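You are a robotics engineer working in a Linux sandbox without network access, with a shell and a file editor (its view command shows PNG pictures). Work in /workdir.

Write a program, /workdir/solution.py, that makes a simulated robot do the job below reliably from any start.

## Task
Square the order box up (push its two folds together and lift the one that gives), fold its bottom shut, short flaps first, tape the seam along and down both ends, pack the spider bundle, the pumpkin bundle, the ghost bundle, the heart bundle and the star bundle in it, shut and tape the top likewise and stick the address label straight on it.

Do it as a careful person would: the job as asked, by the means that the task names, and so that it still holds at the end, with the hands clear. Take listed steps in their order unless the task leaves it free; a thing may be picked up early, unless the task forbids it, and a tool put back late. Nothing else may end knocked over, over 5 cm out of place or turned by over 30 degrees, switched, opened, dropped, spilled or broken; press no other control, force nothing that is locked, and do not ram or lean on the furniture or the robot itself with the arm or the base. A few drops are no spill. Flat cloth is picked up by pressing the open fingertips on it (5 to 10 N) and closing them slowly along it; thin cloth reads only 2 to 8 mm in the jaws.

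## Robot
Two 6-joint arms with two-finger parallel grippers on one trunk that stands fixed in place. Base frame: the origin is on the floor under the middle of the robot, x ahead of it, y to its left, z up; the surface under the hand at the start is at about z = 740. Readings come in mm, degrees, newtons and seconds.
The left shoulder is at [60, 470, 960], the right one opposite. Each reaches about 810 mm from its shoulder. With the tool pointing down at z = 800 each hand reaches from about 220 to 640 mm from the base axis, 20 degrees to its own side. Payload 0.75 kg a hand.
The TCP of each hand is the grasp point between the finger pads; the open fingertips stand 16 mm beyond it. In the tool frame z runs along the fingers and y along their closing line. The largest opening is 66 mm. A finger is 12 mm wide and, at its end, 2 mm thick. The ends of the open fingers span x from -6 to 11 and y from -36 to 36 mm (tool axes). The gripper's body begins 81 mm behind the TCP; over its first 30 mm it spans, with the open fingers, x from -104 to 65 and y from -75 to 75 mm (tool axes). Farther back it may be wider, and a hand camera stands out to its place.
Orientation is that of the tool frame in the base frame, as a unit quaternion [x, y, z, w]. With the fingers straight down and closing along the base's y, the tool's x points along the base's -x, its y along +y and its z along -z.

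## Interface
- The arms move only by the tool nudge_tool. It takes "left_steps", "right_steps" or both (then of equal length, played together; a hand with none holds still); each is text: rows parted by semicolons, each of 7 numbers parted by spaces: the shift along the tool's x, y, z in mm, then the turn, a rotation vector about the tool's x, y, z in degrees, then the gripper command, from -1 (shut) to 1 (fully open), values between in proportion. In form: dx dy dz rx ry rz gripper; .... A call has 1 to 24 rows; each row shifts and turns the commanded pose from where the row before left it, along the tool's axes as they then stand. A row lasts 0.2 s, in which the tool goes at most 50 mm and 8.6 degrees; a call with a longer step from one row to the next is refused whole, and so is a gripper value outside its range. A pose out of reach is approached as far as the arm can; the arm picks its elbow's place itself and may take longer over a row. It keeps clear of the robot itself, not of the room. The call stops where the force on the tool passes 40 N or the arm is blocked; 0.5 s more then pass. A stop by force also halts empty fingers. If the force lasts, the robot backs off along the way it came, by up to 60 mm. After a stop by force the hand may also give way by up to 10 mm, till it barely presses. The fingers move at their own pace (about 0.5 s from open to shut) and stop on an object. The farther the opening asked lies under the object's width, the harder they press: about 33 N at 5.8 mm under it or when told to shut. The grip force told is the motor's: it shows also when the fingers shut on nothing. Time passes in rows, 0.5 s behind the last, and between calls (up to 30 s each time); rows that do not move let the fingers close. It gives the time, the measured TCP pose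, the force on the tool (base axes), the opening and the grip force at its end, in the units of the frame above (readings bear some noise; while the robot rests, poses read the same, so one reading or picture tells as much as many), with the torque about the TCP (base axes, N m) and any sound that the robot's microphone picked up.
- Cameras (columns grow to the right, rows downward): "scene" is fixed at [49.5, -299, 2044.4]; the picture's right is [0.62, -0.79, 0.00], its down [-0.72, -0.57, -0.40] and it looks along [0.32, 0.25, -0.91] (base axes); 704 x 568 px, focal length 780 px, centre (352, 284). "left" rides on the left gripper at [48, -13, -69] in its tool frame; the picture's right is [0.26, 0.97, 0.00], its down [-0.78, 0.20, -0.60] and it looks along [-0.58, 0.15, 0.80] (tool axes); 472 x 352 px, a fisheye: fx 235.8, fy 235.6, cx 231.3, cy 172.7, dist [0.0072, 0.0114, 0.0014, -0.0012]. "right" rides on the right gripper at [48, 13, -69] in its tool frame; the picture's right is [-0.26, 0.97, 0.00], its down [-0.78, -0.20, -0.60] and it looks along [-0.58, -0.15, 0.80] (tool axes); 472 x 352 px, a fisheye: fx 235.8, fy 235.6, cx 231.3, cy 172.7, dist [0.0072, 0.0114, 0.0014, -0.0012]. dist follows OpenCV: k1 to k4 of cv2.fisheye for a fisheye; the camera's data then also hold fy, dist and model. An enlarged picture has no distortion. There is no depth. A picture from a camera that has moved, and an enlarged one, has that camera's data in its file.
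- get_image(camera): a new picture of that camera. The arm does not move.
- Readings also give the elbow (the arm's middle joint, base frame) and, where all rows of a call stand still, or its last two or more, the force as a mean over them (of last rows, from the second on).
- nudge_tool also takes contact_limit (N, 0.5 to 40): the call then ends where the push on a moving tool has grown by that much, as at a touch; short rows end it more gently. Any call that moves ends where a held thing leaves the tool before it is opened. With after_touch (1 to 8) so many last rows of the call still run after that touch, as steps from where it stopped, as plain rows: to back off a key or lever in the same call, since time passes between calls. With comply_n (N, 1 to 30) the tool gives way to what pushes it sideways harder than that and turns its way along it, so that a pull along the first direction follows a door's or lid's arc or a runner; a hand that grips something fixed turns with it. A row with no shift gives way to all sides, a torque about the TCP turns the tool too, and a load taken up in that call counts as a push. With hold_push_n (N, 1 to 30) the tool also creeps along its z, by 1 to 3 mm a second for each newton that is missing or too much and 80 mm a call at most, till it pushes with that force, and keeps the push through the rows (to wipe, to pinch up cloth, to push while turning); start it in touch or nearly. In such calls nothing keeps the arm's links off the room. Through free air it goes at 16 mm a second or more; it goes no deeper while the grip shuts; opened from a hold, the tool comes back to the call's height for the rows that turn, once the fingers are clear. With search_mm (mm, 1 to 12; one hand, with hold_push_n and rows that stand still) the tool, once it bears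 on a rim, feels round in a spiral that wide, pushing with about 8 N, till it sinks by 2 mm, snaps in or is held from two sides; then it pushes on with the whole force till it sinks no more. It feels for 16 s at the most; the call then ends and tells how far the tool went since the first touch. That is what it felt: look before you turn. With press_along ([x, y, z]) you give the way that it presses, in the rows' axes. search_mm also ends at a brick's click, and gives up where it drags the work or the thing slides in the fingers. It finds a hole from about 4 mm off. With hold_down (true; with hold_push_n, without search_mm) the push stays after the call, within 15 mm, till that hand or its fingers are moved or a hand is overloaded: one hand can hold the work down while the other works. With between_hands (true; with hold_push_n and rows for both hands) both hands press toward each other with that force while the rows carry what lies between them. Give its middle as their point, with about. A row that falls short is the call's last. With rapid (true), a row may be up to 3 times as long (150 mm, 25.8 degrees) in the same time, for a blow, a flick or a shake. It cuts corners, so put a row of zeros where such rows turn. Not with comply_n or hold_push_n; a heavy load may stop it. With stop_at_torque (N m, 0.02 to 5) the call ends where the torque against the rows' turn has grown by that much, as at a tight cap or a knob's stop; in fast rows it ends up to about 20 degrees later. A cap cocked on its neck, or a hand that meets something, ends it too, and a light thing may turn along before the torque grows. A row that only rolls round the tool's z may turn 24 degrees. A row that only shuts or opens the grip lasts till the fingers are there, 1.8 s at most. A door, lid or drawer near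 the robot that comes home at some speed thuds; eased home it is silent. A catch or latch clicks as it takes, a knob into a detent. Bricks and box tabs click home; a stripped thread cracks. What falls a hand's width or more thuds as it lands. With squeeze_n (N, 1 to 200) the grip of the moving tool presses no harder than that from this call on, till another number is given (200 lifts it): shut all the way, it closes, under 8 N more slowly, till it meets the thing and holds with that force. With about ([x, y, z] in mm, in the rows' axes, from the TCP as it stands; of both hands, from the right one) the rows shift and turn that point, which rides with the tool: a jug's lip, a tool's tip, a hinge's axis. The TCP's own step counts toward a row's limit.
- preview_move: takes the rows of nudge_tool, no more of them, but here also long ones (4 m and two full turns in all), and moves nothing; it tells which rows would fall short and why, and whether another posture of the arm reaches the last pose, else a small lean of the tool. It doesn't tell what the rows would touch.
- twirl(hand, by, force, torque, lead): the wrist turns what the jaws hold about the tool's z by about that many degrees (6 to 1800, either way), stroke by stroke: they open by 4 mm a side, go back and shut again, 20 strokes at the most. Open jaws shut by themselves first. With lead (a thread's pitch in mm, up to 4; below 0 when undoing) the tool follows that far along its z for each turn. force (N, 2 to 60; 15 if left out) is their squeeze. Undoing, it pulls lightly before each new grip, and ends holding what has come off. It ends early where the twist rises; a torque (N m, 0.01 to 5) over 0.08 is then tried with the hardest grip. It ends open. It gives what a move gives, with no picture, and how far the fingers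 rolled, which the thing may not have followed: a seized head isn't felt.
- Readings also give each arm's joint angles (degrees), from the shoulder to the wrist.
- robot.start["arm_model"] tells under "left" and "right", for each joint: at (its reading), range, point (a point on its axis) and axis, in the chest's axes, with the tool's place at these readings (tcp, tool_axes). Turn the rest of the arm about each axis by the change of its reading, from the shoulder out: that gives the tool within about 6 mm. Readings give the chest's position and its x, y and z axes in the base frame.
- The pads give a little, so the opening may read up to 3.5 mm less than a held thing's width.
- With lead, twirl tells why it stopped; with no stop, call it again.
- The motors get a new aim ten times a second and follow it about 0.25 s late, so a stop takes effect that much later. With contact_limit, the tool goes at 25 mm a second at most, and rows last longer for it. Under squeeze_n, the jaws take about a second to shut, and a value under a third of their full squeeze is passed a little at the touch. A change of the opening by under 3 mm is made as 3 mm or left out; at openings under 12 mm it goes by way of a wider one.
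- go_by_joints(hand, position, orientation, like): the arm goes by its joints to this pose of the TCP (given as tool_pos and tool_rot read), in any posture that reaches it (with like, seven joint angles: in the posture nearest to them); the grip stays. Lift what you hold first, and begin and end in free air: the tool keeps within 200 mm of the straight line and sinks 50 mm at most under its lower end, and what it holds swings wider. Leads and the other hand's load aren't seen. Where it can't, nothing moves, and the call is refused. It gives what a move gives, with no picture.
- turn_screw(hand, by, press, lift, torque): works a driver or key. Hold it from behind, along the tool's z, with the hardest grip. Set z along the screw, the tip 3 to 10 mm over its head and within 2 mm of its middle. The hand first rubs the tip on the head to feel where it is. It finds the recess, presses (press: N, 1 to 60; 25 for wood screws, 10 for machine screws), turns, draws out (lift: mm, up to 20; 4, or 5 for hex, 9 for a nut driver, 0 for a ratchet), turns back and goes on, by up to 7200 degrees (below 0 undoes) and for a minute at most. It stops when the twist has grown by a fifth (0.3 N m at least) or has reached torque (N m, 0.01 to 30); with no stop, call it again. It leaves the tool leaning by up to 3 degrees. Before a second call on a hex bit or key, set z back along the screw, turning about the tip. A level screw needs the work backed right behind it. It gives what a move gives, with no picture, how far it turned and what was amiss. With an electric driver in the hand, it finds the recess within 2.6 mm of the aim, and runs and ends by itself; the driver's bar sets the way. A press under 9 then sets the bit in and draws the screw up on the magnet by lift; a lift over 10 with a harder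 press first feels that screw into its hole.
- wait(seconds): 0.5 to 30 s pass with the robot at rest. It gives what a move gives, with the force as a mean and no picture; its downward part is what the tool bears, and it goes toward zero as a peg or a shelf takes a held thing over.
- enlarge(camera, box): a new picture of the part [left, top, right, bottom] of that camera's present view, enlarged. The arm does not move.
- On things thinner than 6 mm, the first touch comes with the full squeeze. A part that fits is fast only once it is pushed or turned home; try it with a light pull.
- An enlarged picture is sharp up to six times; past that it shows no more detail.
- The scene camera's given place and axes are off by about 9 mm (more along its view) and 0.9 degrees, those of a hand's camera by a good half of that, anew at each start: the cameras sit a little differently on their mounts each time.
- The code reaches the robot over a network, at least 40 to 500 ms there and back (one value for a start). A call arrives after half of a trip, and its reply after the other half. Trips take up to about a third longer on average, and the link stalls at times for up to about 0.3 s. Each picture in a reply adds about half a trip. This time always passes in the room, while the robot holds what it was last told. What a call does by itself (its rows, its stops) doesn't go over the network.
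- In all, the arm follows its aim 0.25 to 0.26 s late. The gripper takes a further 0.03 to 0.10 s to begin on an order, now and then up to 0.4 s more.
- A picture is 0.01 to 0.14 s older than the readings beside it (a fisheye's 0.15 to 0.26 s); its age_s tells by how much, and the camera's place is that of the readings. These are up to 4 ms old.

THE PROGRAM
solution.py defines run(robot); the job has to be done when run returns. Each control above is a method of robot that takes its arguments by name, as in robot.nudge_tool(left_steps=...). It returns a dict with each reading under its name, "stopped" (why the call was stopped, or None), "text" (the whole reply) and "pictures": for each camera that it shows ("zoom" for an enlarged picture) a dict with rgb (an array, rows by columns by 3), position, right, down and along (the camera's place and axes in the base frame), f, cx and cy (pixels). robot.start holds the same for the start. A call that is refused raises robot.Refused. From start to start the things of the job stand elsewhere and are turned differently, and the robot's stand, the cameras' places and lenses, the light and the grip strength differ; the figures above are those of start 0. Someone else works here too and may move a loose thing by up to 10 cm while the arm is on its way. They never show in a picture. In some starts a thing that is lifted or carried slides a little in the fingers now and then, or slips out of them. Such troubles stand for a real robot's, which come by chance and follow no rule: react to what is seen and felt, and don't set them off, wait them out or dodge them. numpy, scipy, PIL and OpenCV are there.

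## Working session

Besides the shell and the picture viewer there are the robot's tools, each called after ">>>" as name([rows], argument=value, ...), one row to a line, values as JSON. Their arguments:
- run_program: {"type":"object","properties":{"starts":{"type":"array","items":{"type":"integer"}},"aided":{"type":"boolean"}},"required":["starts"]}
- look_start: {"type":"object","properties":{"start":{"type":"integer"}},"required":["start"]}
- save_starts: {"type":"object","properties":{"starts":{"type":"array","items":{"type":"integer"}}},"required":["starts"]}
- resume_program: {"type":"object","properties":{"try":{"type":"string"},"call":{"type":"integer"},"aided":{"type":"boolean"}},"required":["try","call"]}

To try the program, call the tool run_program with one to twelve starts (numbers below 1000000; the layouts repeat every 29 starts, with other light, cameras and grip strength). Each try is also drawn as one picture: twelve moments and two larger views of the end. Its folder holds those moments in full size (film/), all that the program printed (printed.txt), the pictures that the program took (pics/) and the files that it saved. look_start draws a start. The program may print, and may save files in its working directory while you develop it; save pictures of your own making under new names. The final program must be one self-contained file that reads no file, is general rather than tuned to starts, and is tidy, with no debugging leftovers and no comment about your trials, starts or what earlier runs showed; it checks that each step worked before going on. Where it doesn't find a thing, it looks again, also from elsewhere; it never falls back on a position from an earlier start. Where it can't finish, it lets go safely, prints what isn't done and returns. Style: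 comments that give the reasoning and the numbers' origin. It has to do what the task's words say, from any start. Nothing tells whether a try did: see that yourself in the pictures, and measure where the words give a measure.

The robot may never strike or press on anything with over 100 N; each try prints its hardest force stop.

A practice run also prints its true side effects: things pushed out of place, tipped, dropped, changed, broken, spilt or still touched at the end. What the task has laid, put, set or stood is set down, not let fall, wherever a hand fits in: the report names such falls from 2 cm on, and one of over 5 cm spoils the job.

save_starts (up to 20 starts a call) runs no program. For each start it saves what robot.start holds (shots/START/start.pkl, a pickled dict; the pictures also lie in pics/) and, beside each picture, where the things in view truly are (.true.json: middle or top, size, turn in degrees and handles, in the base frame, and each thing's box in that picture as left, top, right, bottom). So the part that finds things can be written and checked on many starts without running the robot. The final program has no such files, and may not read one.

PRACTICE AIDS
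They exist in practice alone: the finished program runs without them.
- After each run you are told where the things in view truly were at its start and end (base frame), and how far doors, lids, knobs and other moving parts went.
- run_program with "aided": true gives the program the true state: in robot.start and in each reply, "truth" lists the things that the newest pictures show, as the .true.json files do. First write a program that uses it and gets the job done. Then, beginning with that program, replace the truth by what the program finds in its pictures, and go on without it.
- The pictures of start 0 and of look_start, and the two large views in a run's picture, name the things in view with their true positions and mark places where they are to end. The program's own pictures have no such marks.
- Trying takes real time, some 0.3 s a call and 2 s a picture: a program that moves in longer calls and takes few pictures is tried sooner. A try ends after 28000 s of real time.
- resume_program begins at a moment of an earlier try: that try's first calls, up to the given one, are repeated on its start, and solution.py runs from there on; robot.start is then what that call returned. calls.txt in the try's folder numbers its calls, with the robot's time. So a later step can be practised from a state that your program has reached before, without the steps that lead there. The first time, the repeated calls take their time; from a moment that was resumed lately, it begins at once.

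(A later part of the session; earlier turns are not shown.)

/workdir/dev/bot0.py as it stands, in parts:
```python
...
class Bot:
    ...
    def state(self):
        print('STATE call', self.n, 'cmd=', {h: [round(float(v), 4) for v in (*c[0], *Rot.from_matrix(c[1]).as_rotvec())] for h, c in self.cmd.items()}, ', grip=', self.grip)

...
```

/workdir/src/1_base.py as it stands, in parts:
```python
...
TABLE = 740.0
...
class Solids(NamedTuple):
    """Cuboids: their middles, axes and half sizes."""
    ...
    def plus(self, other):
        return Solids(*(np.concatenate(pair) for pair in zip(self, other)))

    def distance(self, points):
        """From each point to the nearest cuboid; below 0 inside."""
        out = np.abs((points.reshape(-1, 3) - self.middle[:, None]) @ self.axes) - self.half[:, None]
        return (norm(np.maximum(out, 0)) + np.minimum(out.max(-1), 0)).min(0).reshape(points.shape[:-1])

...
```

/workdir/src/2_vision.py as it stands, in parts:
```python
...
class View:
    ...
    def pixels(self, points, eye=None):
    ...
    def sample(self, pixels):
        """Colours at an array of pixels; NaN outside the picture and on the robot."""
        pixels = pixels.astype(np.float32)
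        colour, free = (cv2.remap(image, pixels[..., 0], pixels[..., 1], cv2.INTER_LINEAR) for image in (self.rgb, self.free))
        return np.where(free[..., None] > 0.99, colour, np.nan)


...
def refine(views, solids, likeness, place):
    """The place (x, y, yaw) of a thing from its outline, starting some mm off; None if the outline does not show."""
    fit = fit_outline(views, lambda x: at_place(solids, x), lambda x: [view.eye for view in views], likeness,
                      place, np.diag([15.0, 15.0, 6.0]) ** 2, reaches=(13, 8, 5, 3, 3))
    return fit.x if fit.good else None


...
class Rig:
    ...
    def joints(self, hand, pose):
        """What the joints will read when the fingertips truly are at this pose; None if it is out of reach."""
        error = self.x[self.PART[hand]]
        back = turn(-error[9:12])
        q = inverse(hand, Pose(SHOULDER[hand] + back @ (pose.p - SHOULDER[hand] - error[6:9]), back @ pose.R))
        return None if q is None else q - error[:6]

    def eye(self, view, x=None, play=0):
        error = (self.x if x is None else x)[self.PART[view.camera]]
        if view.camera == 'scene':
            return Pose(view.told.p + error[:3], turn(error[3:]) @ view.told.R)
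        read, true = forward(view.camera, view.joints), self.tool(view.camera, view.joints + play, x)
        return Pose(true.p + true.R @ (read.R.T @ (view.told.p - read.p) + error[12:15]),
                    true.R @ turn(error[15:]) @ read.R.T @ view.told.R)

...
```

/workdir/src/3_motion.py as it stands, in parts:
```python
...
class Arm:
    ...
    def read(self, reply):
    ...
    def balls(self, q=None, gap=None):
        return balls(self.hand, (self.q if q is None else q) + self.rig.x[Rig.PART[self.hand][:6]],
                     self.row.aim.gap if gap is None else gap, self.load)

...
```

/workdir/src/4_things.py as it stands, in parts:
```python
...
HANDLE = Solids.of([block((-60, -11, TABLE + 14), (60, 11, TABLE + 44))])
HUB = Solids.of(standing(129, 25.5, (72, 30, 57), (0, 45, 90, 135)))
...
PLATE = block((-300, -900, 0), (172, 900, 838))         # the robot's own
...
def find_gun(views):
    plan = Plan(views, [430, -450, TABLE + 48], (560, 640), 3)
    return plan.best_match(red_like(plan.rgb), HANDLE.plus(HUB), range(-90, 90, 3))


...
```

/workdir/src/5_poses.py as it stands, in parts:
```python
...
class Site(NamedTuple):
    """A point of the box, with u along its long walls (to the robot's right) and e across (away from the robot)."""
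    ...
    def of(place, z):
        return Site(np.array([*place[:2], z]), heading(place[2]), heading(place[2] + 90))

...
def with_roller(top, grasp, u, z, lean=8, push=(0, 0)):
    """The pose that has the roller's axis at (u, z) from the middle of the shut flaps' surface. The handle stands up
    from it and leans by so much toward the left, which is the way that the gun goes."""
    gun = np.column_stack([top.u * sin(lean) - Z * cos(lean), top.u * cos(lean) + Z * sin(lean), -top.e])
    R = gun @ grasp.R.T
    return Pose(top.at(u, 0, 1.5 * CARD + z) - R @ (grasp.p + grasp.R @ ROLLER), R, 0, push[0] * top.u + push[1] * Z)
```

View /workdir/v/a.png

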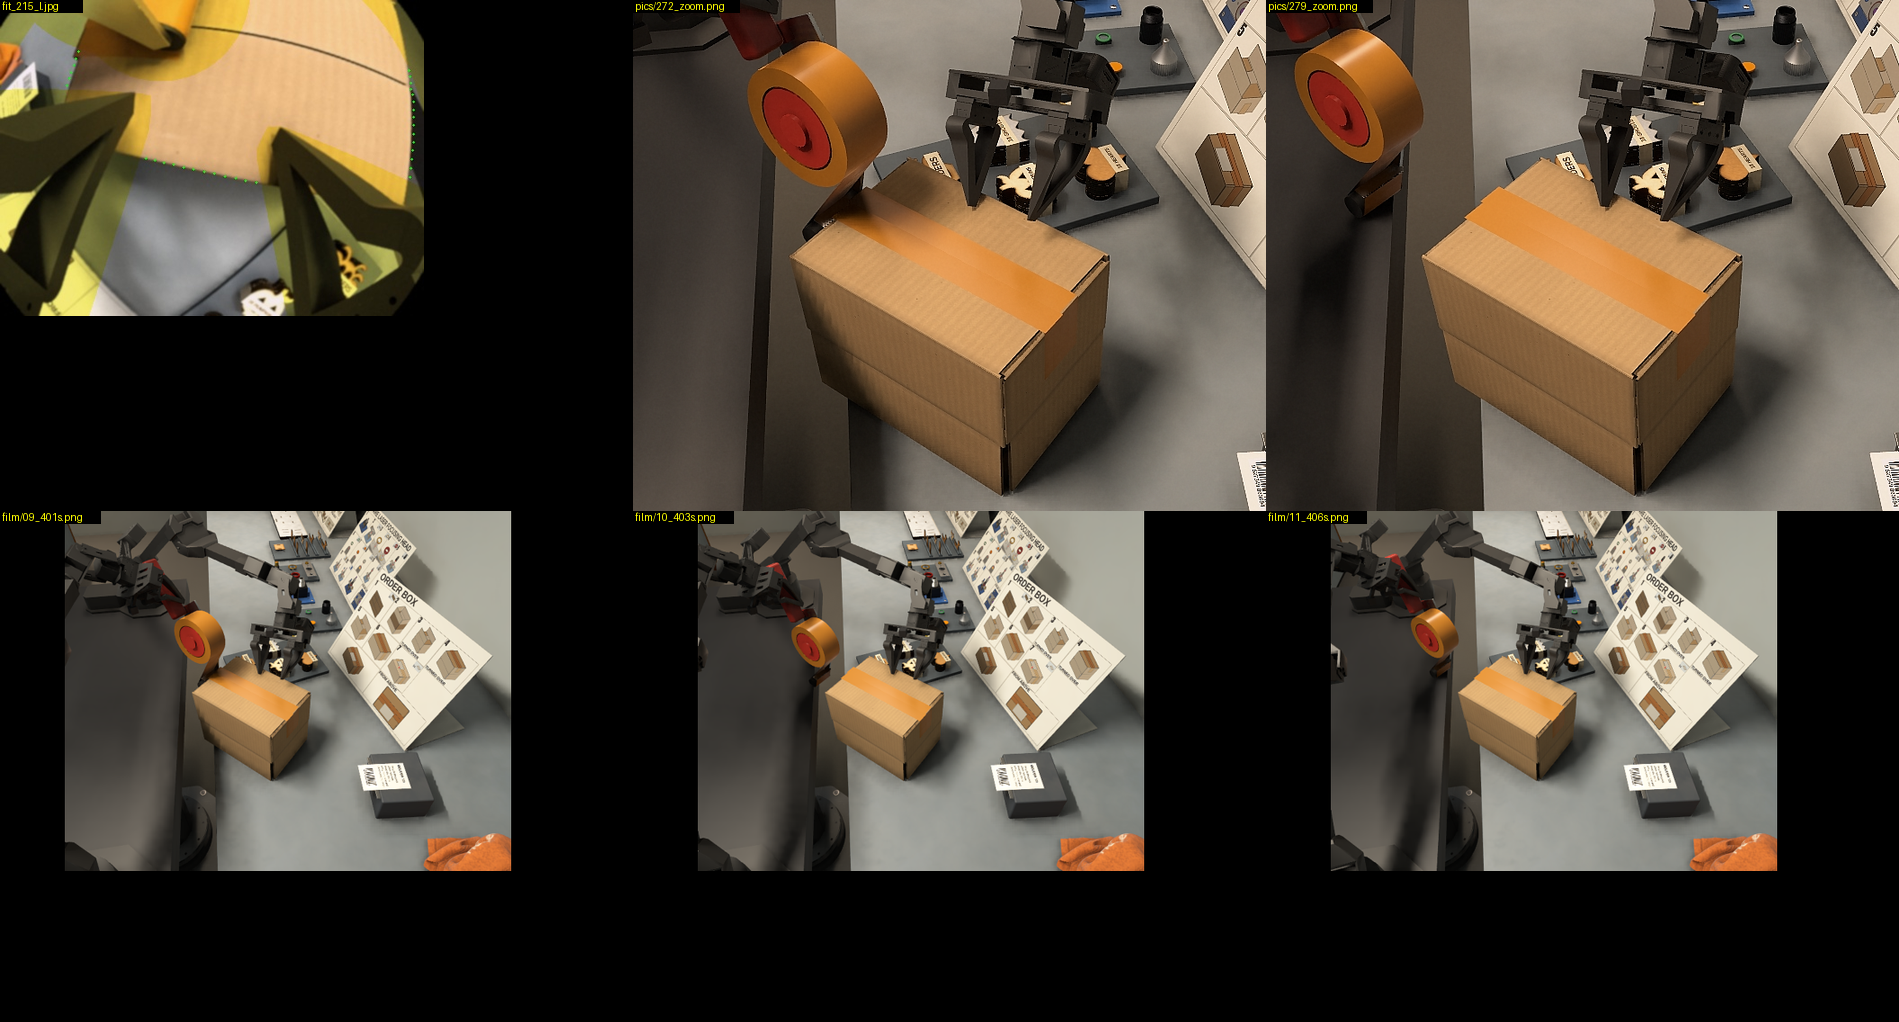

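```bash
cd /workdir
cat > dev/q2.py <<'E'
exec(open('/workdir/dev/off.py').read())
job=state('/workdir/runs/050_start12/state_210_*')
for place in ((365,-110,-45),(365,-110,-38),(365,-110,-25),(365,-160,-38),(400,-160,-38),(400,-160,-52),(330,-140,-38)):
  for z in (163.5,91):
    top=Site.of(np.array(place,float),TABLE+z)
    out=[]
    for u,zz,lean in ((-135,5,40),(-125,-55,50),(-125,-55,60),(-190,-40,-30)):
        p=with_roller(top,job.grasp,u,zz,lean); q=job.rig.joints('right',p)
        if q is None: out.append('None'); continue
        m,r=job.arm['right'].balls(q,22)
        out.append('%s c%.0f'%(q.round().astype(int),(Solids.of([PLATE]).distance(m[:14+10+6])-r[:30]).min()))
    print(place,z,*out)
E
python3 dev/q2.py
cat > dev/q3.py <<'E'
exec(open('/workdir/dev/off.py').read())
ims=[]
for st in (0,12,7):
    job=state('/workdir/runs/040_start%d/state_*'%st)
    v=job.views['right'][-1]; v.eye=job.rig.eye(v)
    g=refine([v],HANDLE.plus(HUB),red_like,find_gun([v])[0]); s=Site.of(g,TABLE+50)
    i,j=np.meshgrid(np.arange(140,280,0.25),np.arange(80,-70,-0.25))
    im=np.nan_to_num(v.sample(v.pixels(s.c+i[...,None]*s.u+j[...,None]*s.e)))
    im=(255*np.clip(im/255,0,1)**0.6).astype(np.uint8); im[::80]//=2; im[:,::80]//=2; ims.append(im); print(g,v.eye.p)
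write(ims,3)
E
python3 dev/q3.py
```

```text
(365, -110, -45) 163.5 [ 92  31  54 -54  85  29] c92 [ 95  39  58 -61  85  35] c63 [ 98  50  47 -66  92  29] c56 [ 48   1 110  46  29 -19] c35
(365, -110, -45) 91 [ 92  32  67 -55  77  40] c57 [ 95  43  65 -62  80  45] c30 [ 98  55  52 -66  88  38] c13 [ 48   7 117  70  21 -46] c27
(365, -110, -38) 163.5 [ 94  21  70 -54  78  31] c84 [ 98  30  75 -62  78  39] c54 [101  39  68 -67  84  37] c46 [ 46   1 109  52  36 -30] c23
(365, -110, -38) 91 [ 94  23  80 -57  70  42] c47 [ 98  35  80 -65  73  49] c19 [101  45  71 -69  81  46] c2 [ 46   7 116  70  29 -52] c12
(365, -110, -25) 163.5 [ 97   6  92 -54  66  31] c73 [102  15  99 -67  66  44] c41 [106  23  95 -72  74  46] c33 [ 41   3 106  56  49 -43] c7
(365, -110, -25) 91 [ 97   9 101 -60  59  43] c32 [102  22 104 -72  62  56] c7 [106  31  98 -75  71  56] c-10 [ 41   9 114  67  42 -60] c-9
(365, -160, -38) 163.5 [ 95  11  85 -55  75  35] c84 [ 99  21  90 -63  76  45] c54 [102  30  85 -68  82  44] c46 [ 39  -5 116  55  40 -37] c23
(365, -160, -38) 91 [ 95  14  95 -58  68  47] c47 [ 99  27  95 -66  71  56] c19 [102  37  88 -69  79  54] c2 [ 39   2 124  72  33 -59] c12
(400, -160, -38) 163.5 [ 90  11  85 -54  71  33] c110 [ 94  20  91 -64  72  44] c83 [ 98  29  86 -70  79  43] c75 [ 35   0 110  55  43 -39] c54
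(400, -160, -38) 91 [ 90  14  95 -59  64  44] c77 [ 94  26  96 -68  67  55] c47 [ 98  36  90 -72  75  53] c30 [ 36   7 118  69  37 -58] c47
(400, -160, -52) 163.5 [ 86  28  59 -54  84  31] c129 [ 89  37  63 -61  84  37] c105 [ 92  47  53 -66  91  32] c99 [ 40  -1 112  47  29 -21] c83
(400, -160, -52) 91 [ 86  29  71 -56  77  42] c100 [ 89  41  69 -62  79  47] c73 [ 92  52  57 -66  87  41] c49 [ 40   5 120  72  22 -48] c78
(330, -140, -38) 163.5 [ 99  16  78 -55  80  36] c63 [102  25  82 -62  80  44] c24 [105  35  76 -66  87  42] c22 [ 46  -7 119  53  34 -31] c-0
(330, -140, -38) 91 [ 99  18  88 -57  73  47] c14 [102  31  88 -64  75  54] c-3 [106  41  79 -67  83  51] c-14 [ 46   0 126  74  28 -56] c-23Traceback (most recent call last):
  File "/workdir/dev/q3.py", line 5, in <module>
    v=job.views['right'][-1]; v.eye=job.rig.eye(v)
      ~~~~~~~~~^^^^^^^^^
TypeError: list indices must be integers or slices, not str
```

View /workdir/v/a.png

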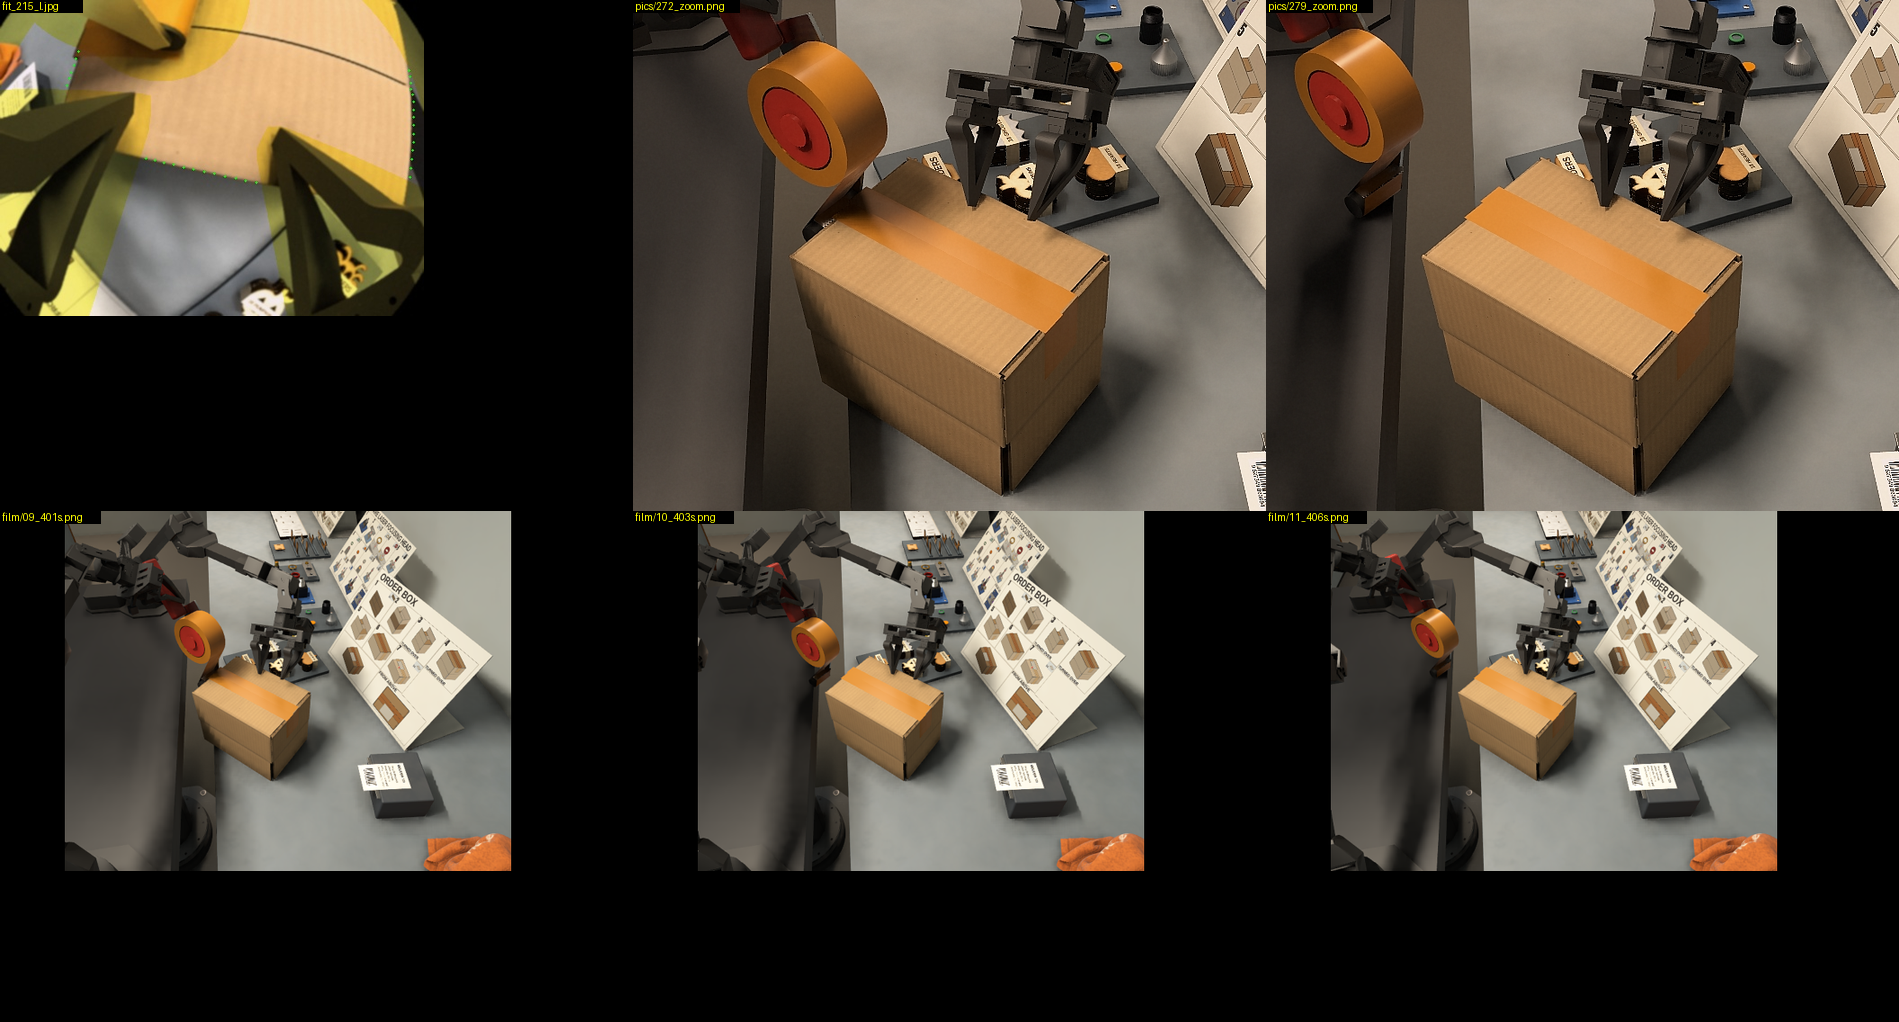

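```bash
cd /workdir && cat > dev/q3.py <<'E'
exec(open('/workdir/dev/off.py').read())
ims=[]
for st in (0,12,7):
    job=state('/workdir/runs/040_start%d/state_*'%st)
    v=job.views[-1]; v.eye=job.rig.eye(v)
    g=refine([v],HANDLE.plus(HUB),red_like,find_gun([v])[0]); s=Site.of(g,TABLE+50)
    i,j=np.meshgrid(np.arange(140,280,0.3),np.arange(80,-70,-0.3))
    im=np.nan_to_num(v.sample(v.pixels(s.c+i[...,None]*s.u+j[...,None]*s.e)))
    im=(255*np.clip(im/255,0,1)**0.6).astype(np.uint8); im[::67]//=2; im[:,::67]//=2; ims.append(im); print(g,v.eye.p)
write(ims,3)
E
python3 dev/q3.py
```

```text
Traceback (most recent call last):
  File "/workdir/dev/q3.py", line 6, in <module>
    g=refine([v],HANDLE.plus(HUB),red_like,find_gun([v])[0]); s=Site.of(g,TABLE+50)
                                                                ~~~~~~~^^^^^^^^^^^^
  File "/workdir/src/5_poses.py", line 11, in of
    return Site(np.array([*place[:2], z]), heading(place[2]), heading(place[2] + 90))
                           ~~~~~^^^^
TypeError: 'NoneType' object is not subscriptable
```

View /workdir/v/a.png

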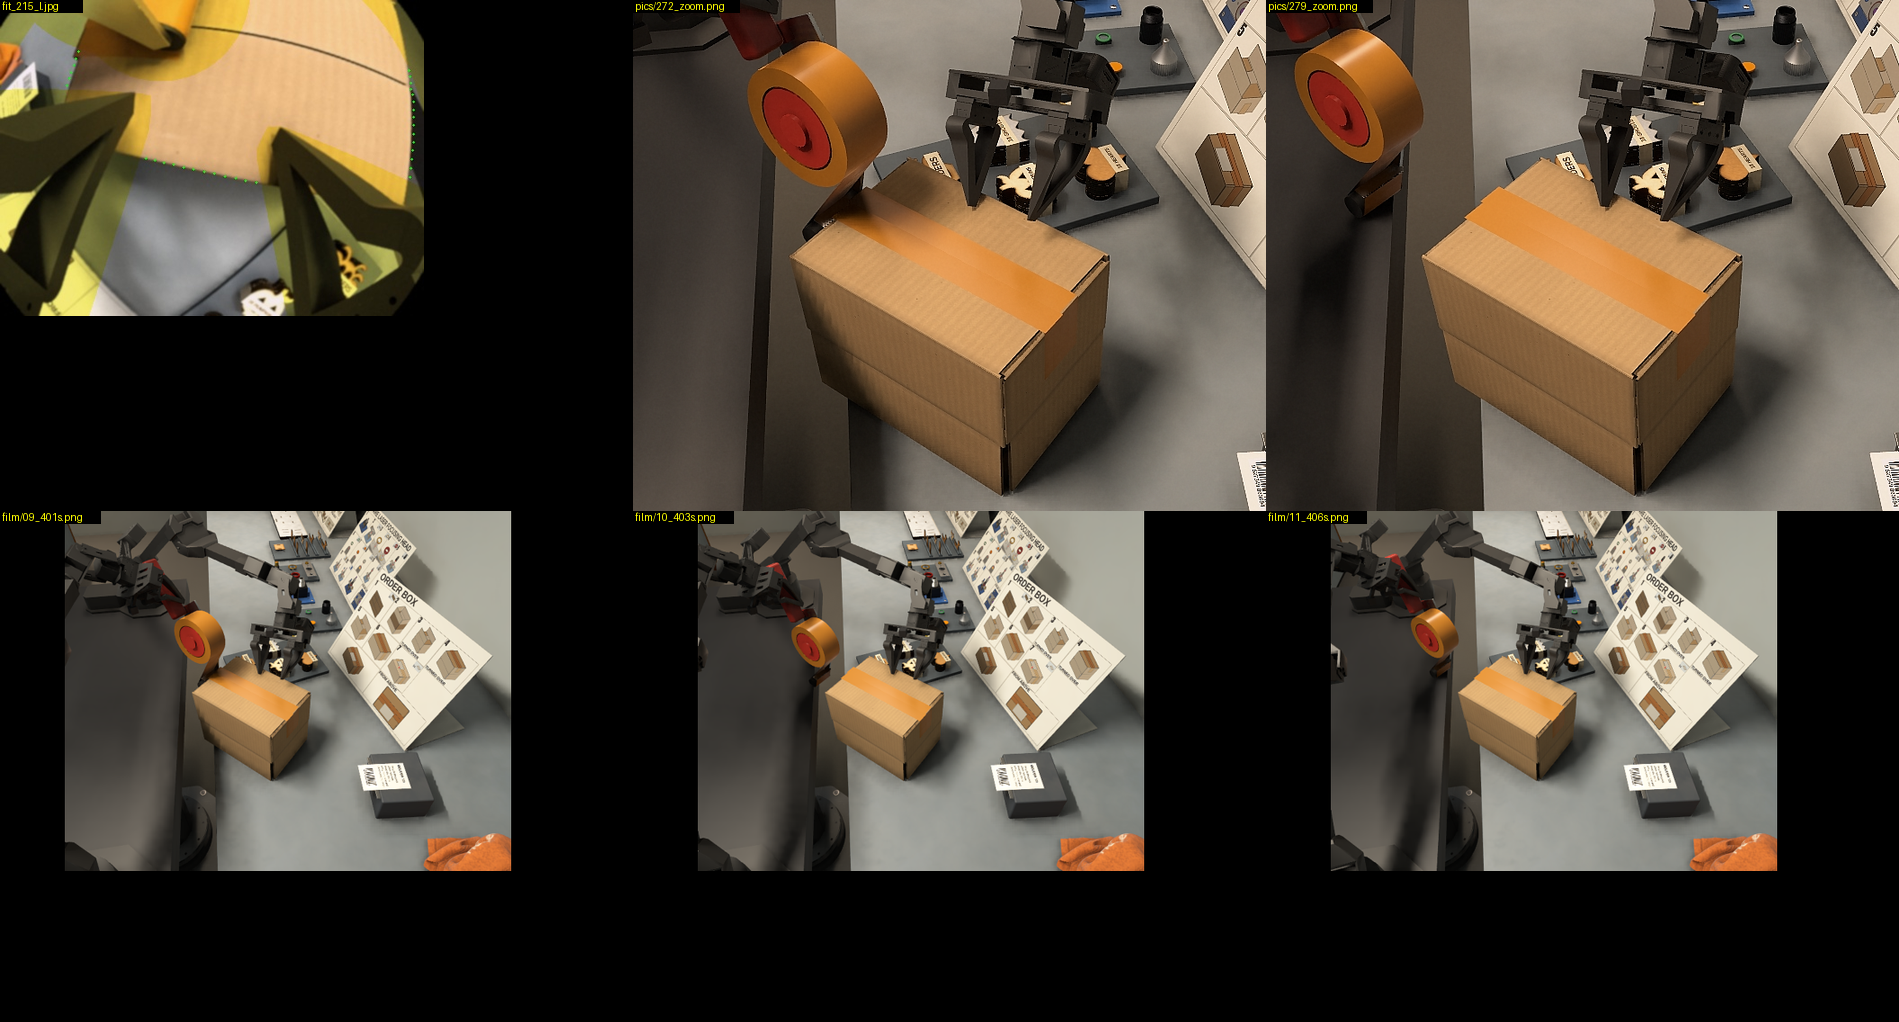

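```bash
cd /workdir && ls && wc -l src/* dev/*
```

```text
__pycache__
build.sh
dev
lg
mont.py
pics
runs
shots
solution.py
src
start0
v
   205 src/1_base.py
   423 src/2_vision.py
   254 src/3_motion.py
    67 src/4_things.py
   103 src/5_poses.py
   440 src/6_job.py
    40 dev/an_ident.py
    66 dev/base.py
   135 dev/bot0.py
   239 dev/bot1.py
    27 dev/c1.py
   203 dev/cal.pkl
    34 dev/cal1.py
    30 dev/cal2.py
    21 dev/dry.py
    32 dev/e1.py
    20 dev/e2.py
    29 dev/e3.py
   115 dev/fit0.py
    16 dev/g1.py
    14 dev/g2.py
    13 dev/gun.py
   101 dev/hooks.py
    39 dev/o1.py
    18 dev/o2.py
    19 dev/o3.py
     9 dev/o4.py
    12 dev/o5.py
    11 dev/o6.py
    10 dev/o7.py
    28 dev/o8.py
     2 dev/o9.py
    22 dev/off.py
    19 dev/p1.py
     9 dev/q1.py
    12 dev/q2.py
    10 dev/q3.py
    17 dev/reach.py
     1 dev/s.py
    22 dev/t1.py
    12 dev/t10.py
     6 dev/t11.py
    24 dev/t2.py
    25 dev/t3.py
    21 dev/t4.py
    22 dev/t5.py
    21 dev/t6.py
    23 dev/t7.py
    33 dev/t8.py
    22 dev/t9.py
    49 dev/tb.py
    12 dev/top.py
    29 dev/truecam.py
    21 dev/vis.py
  3207 total
```

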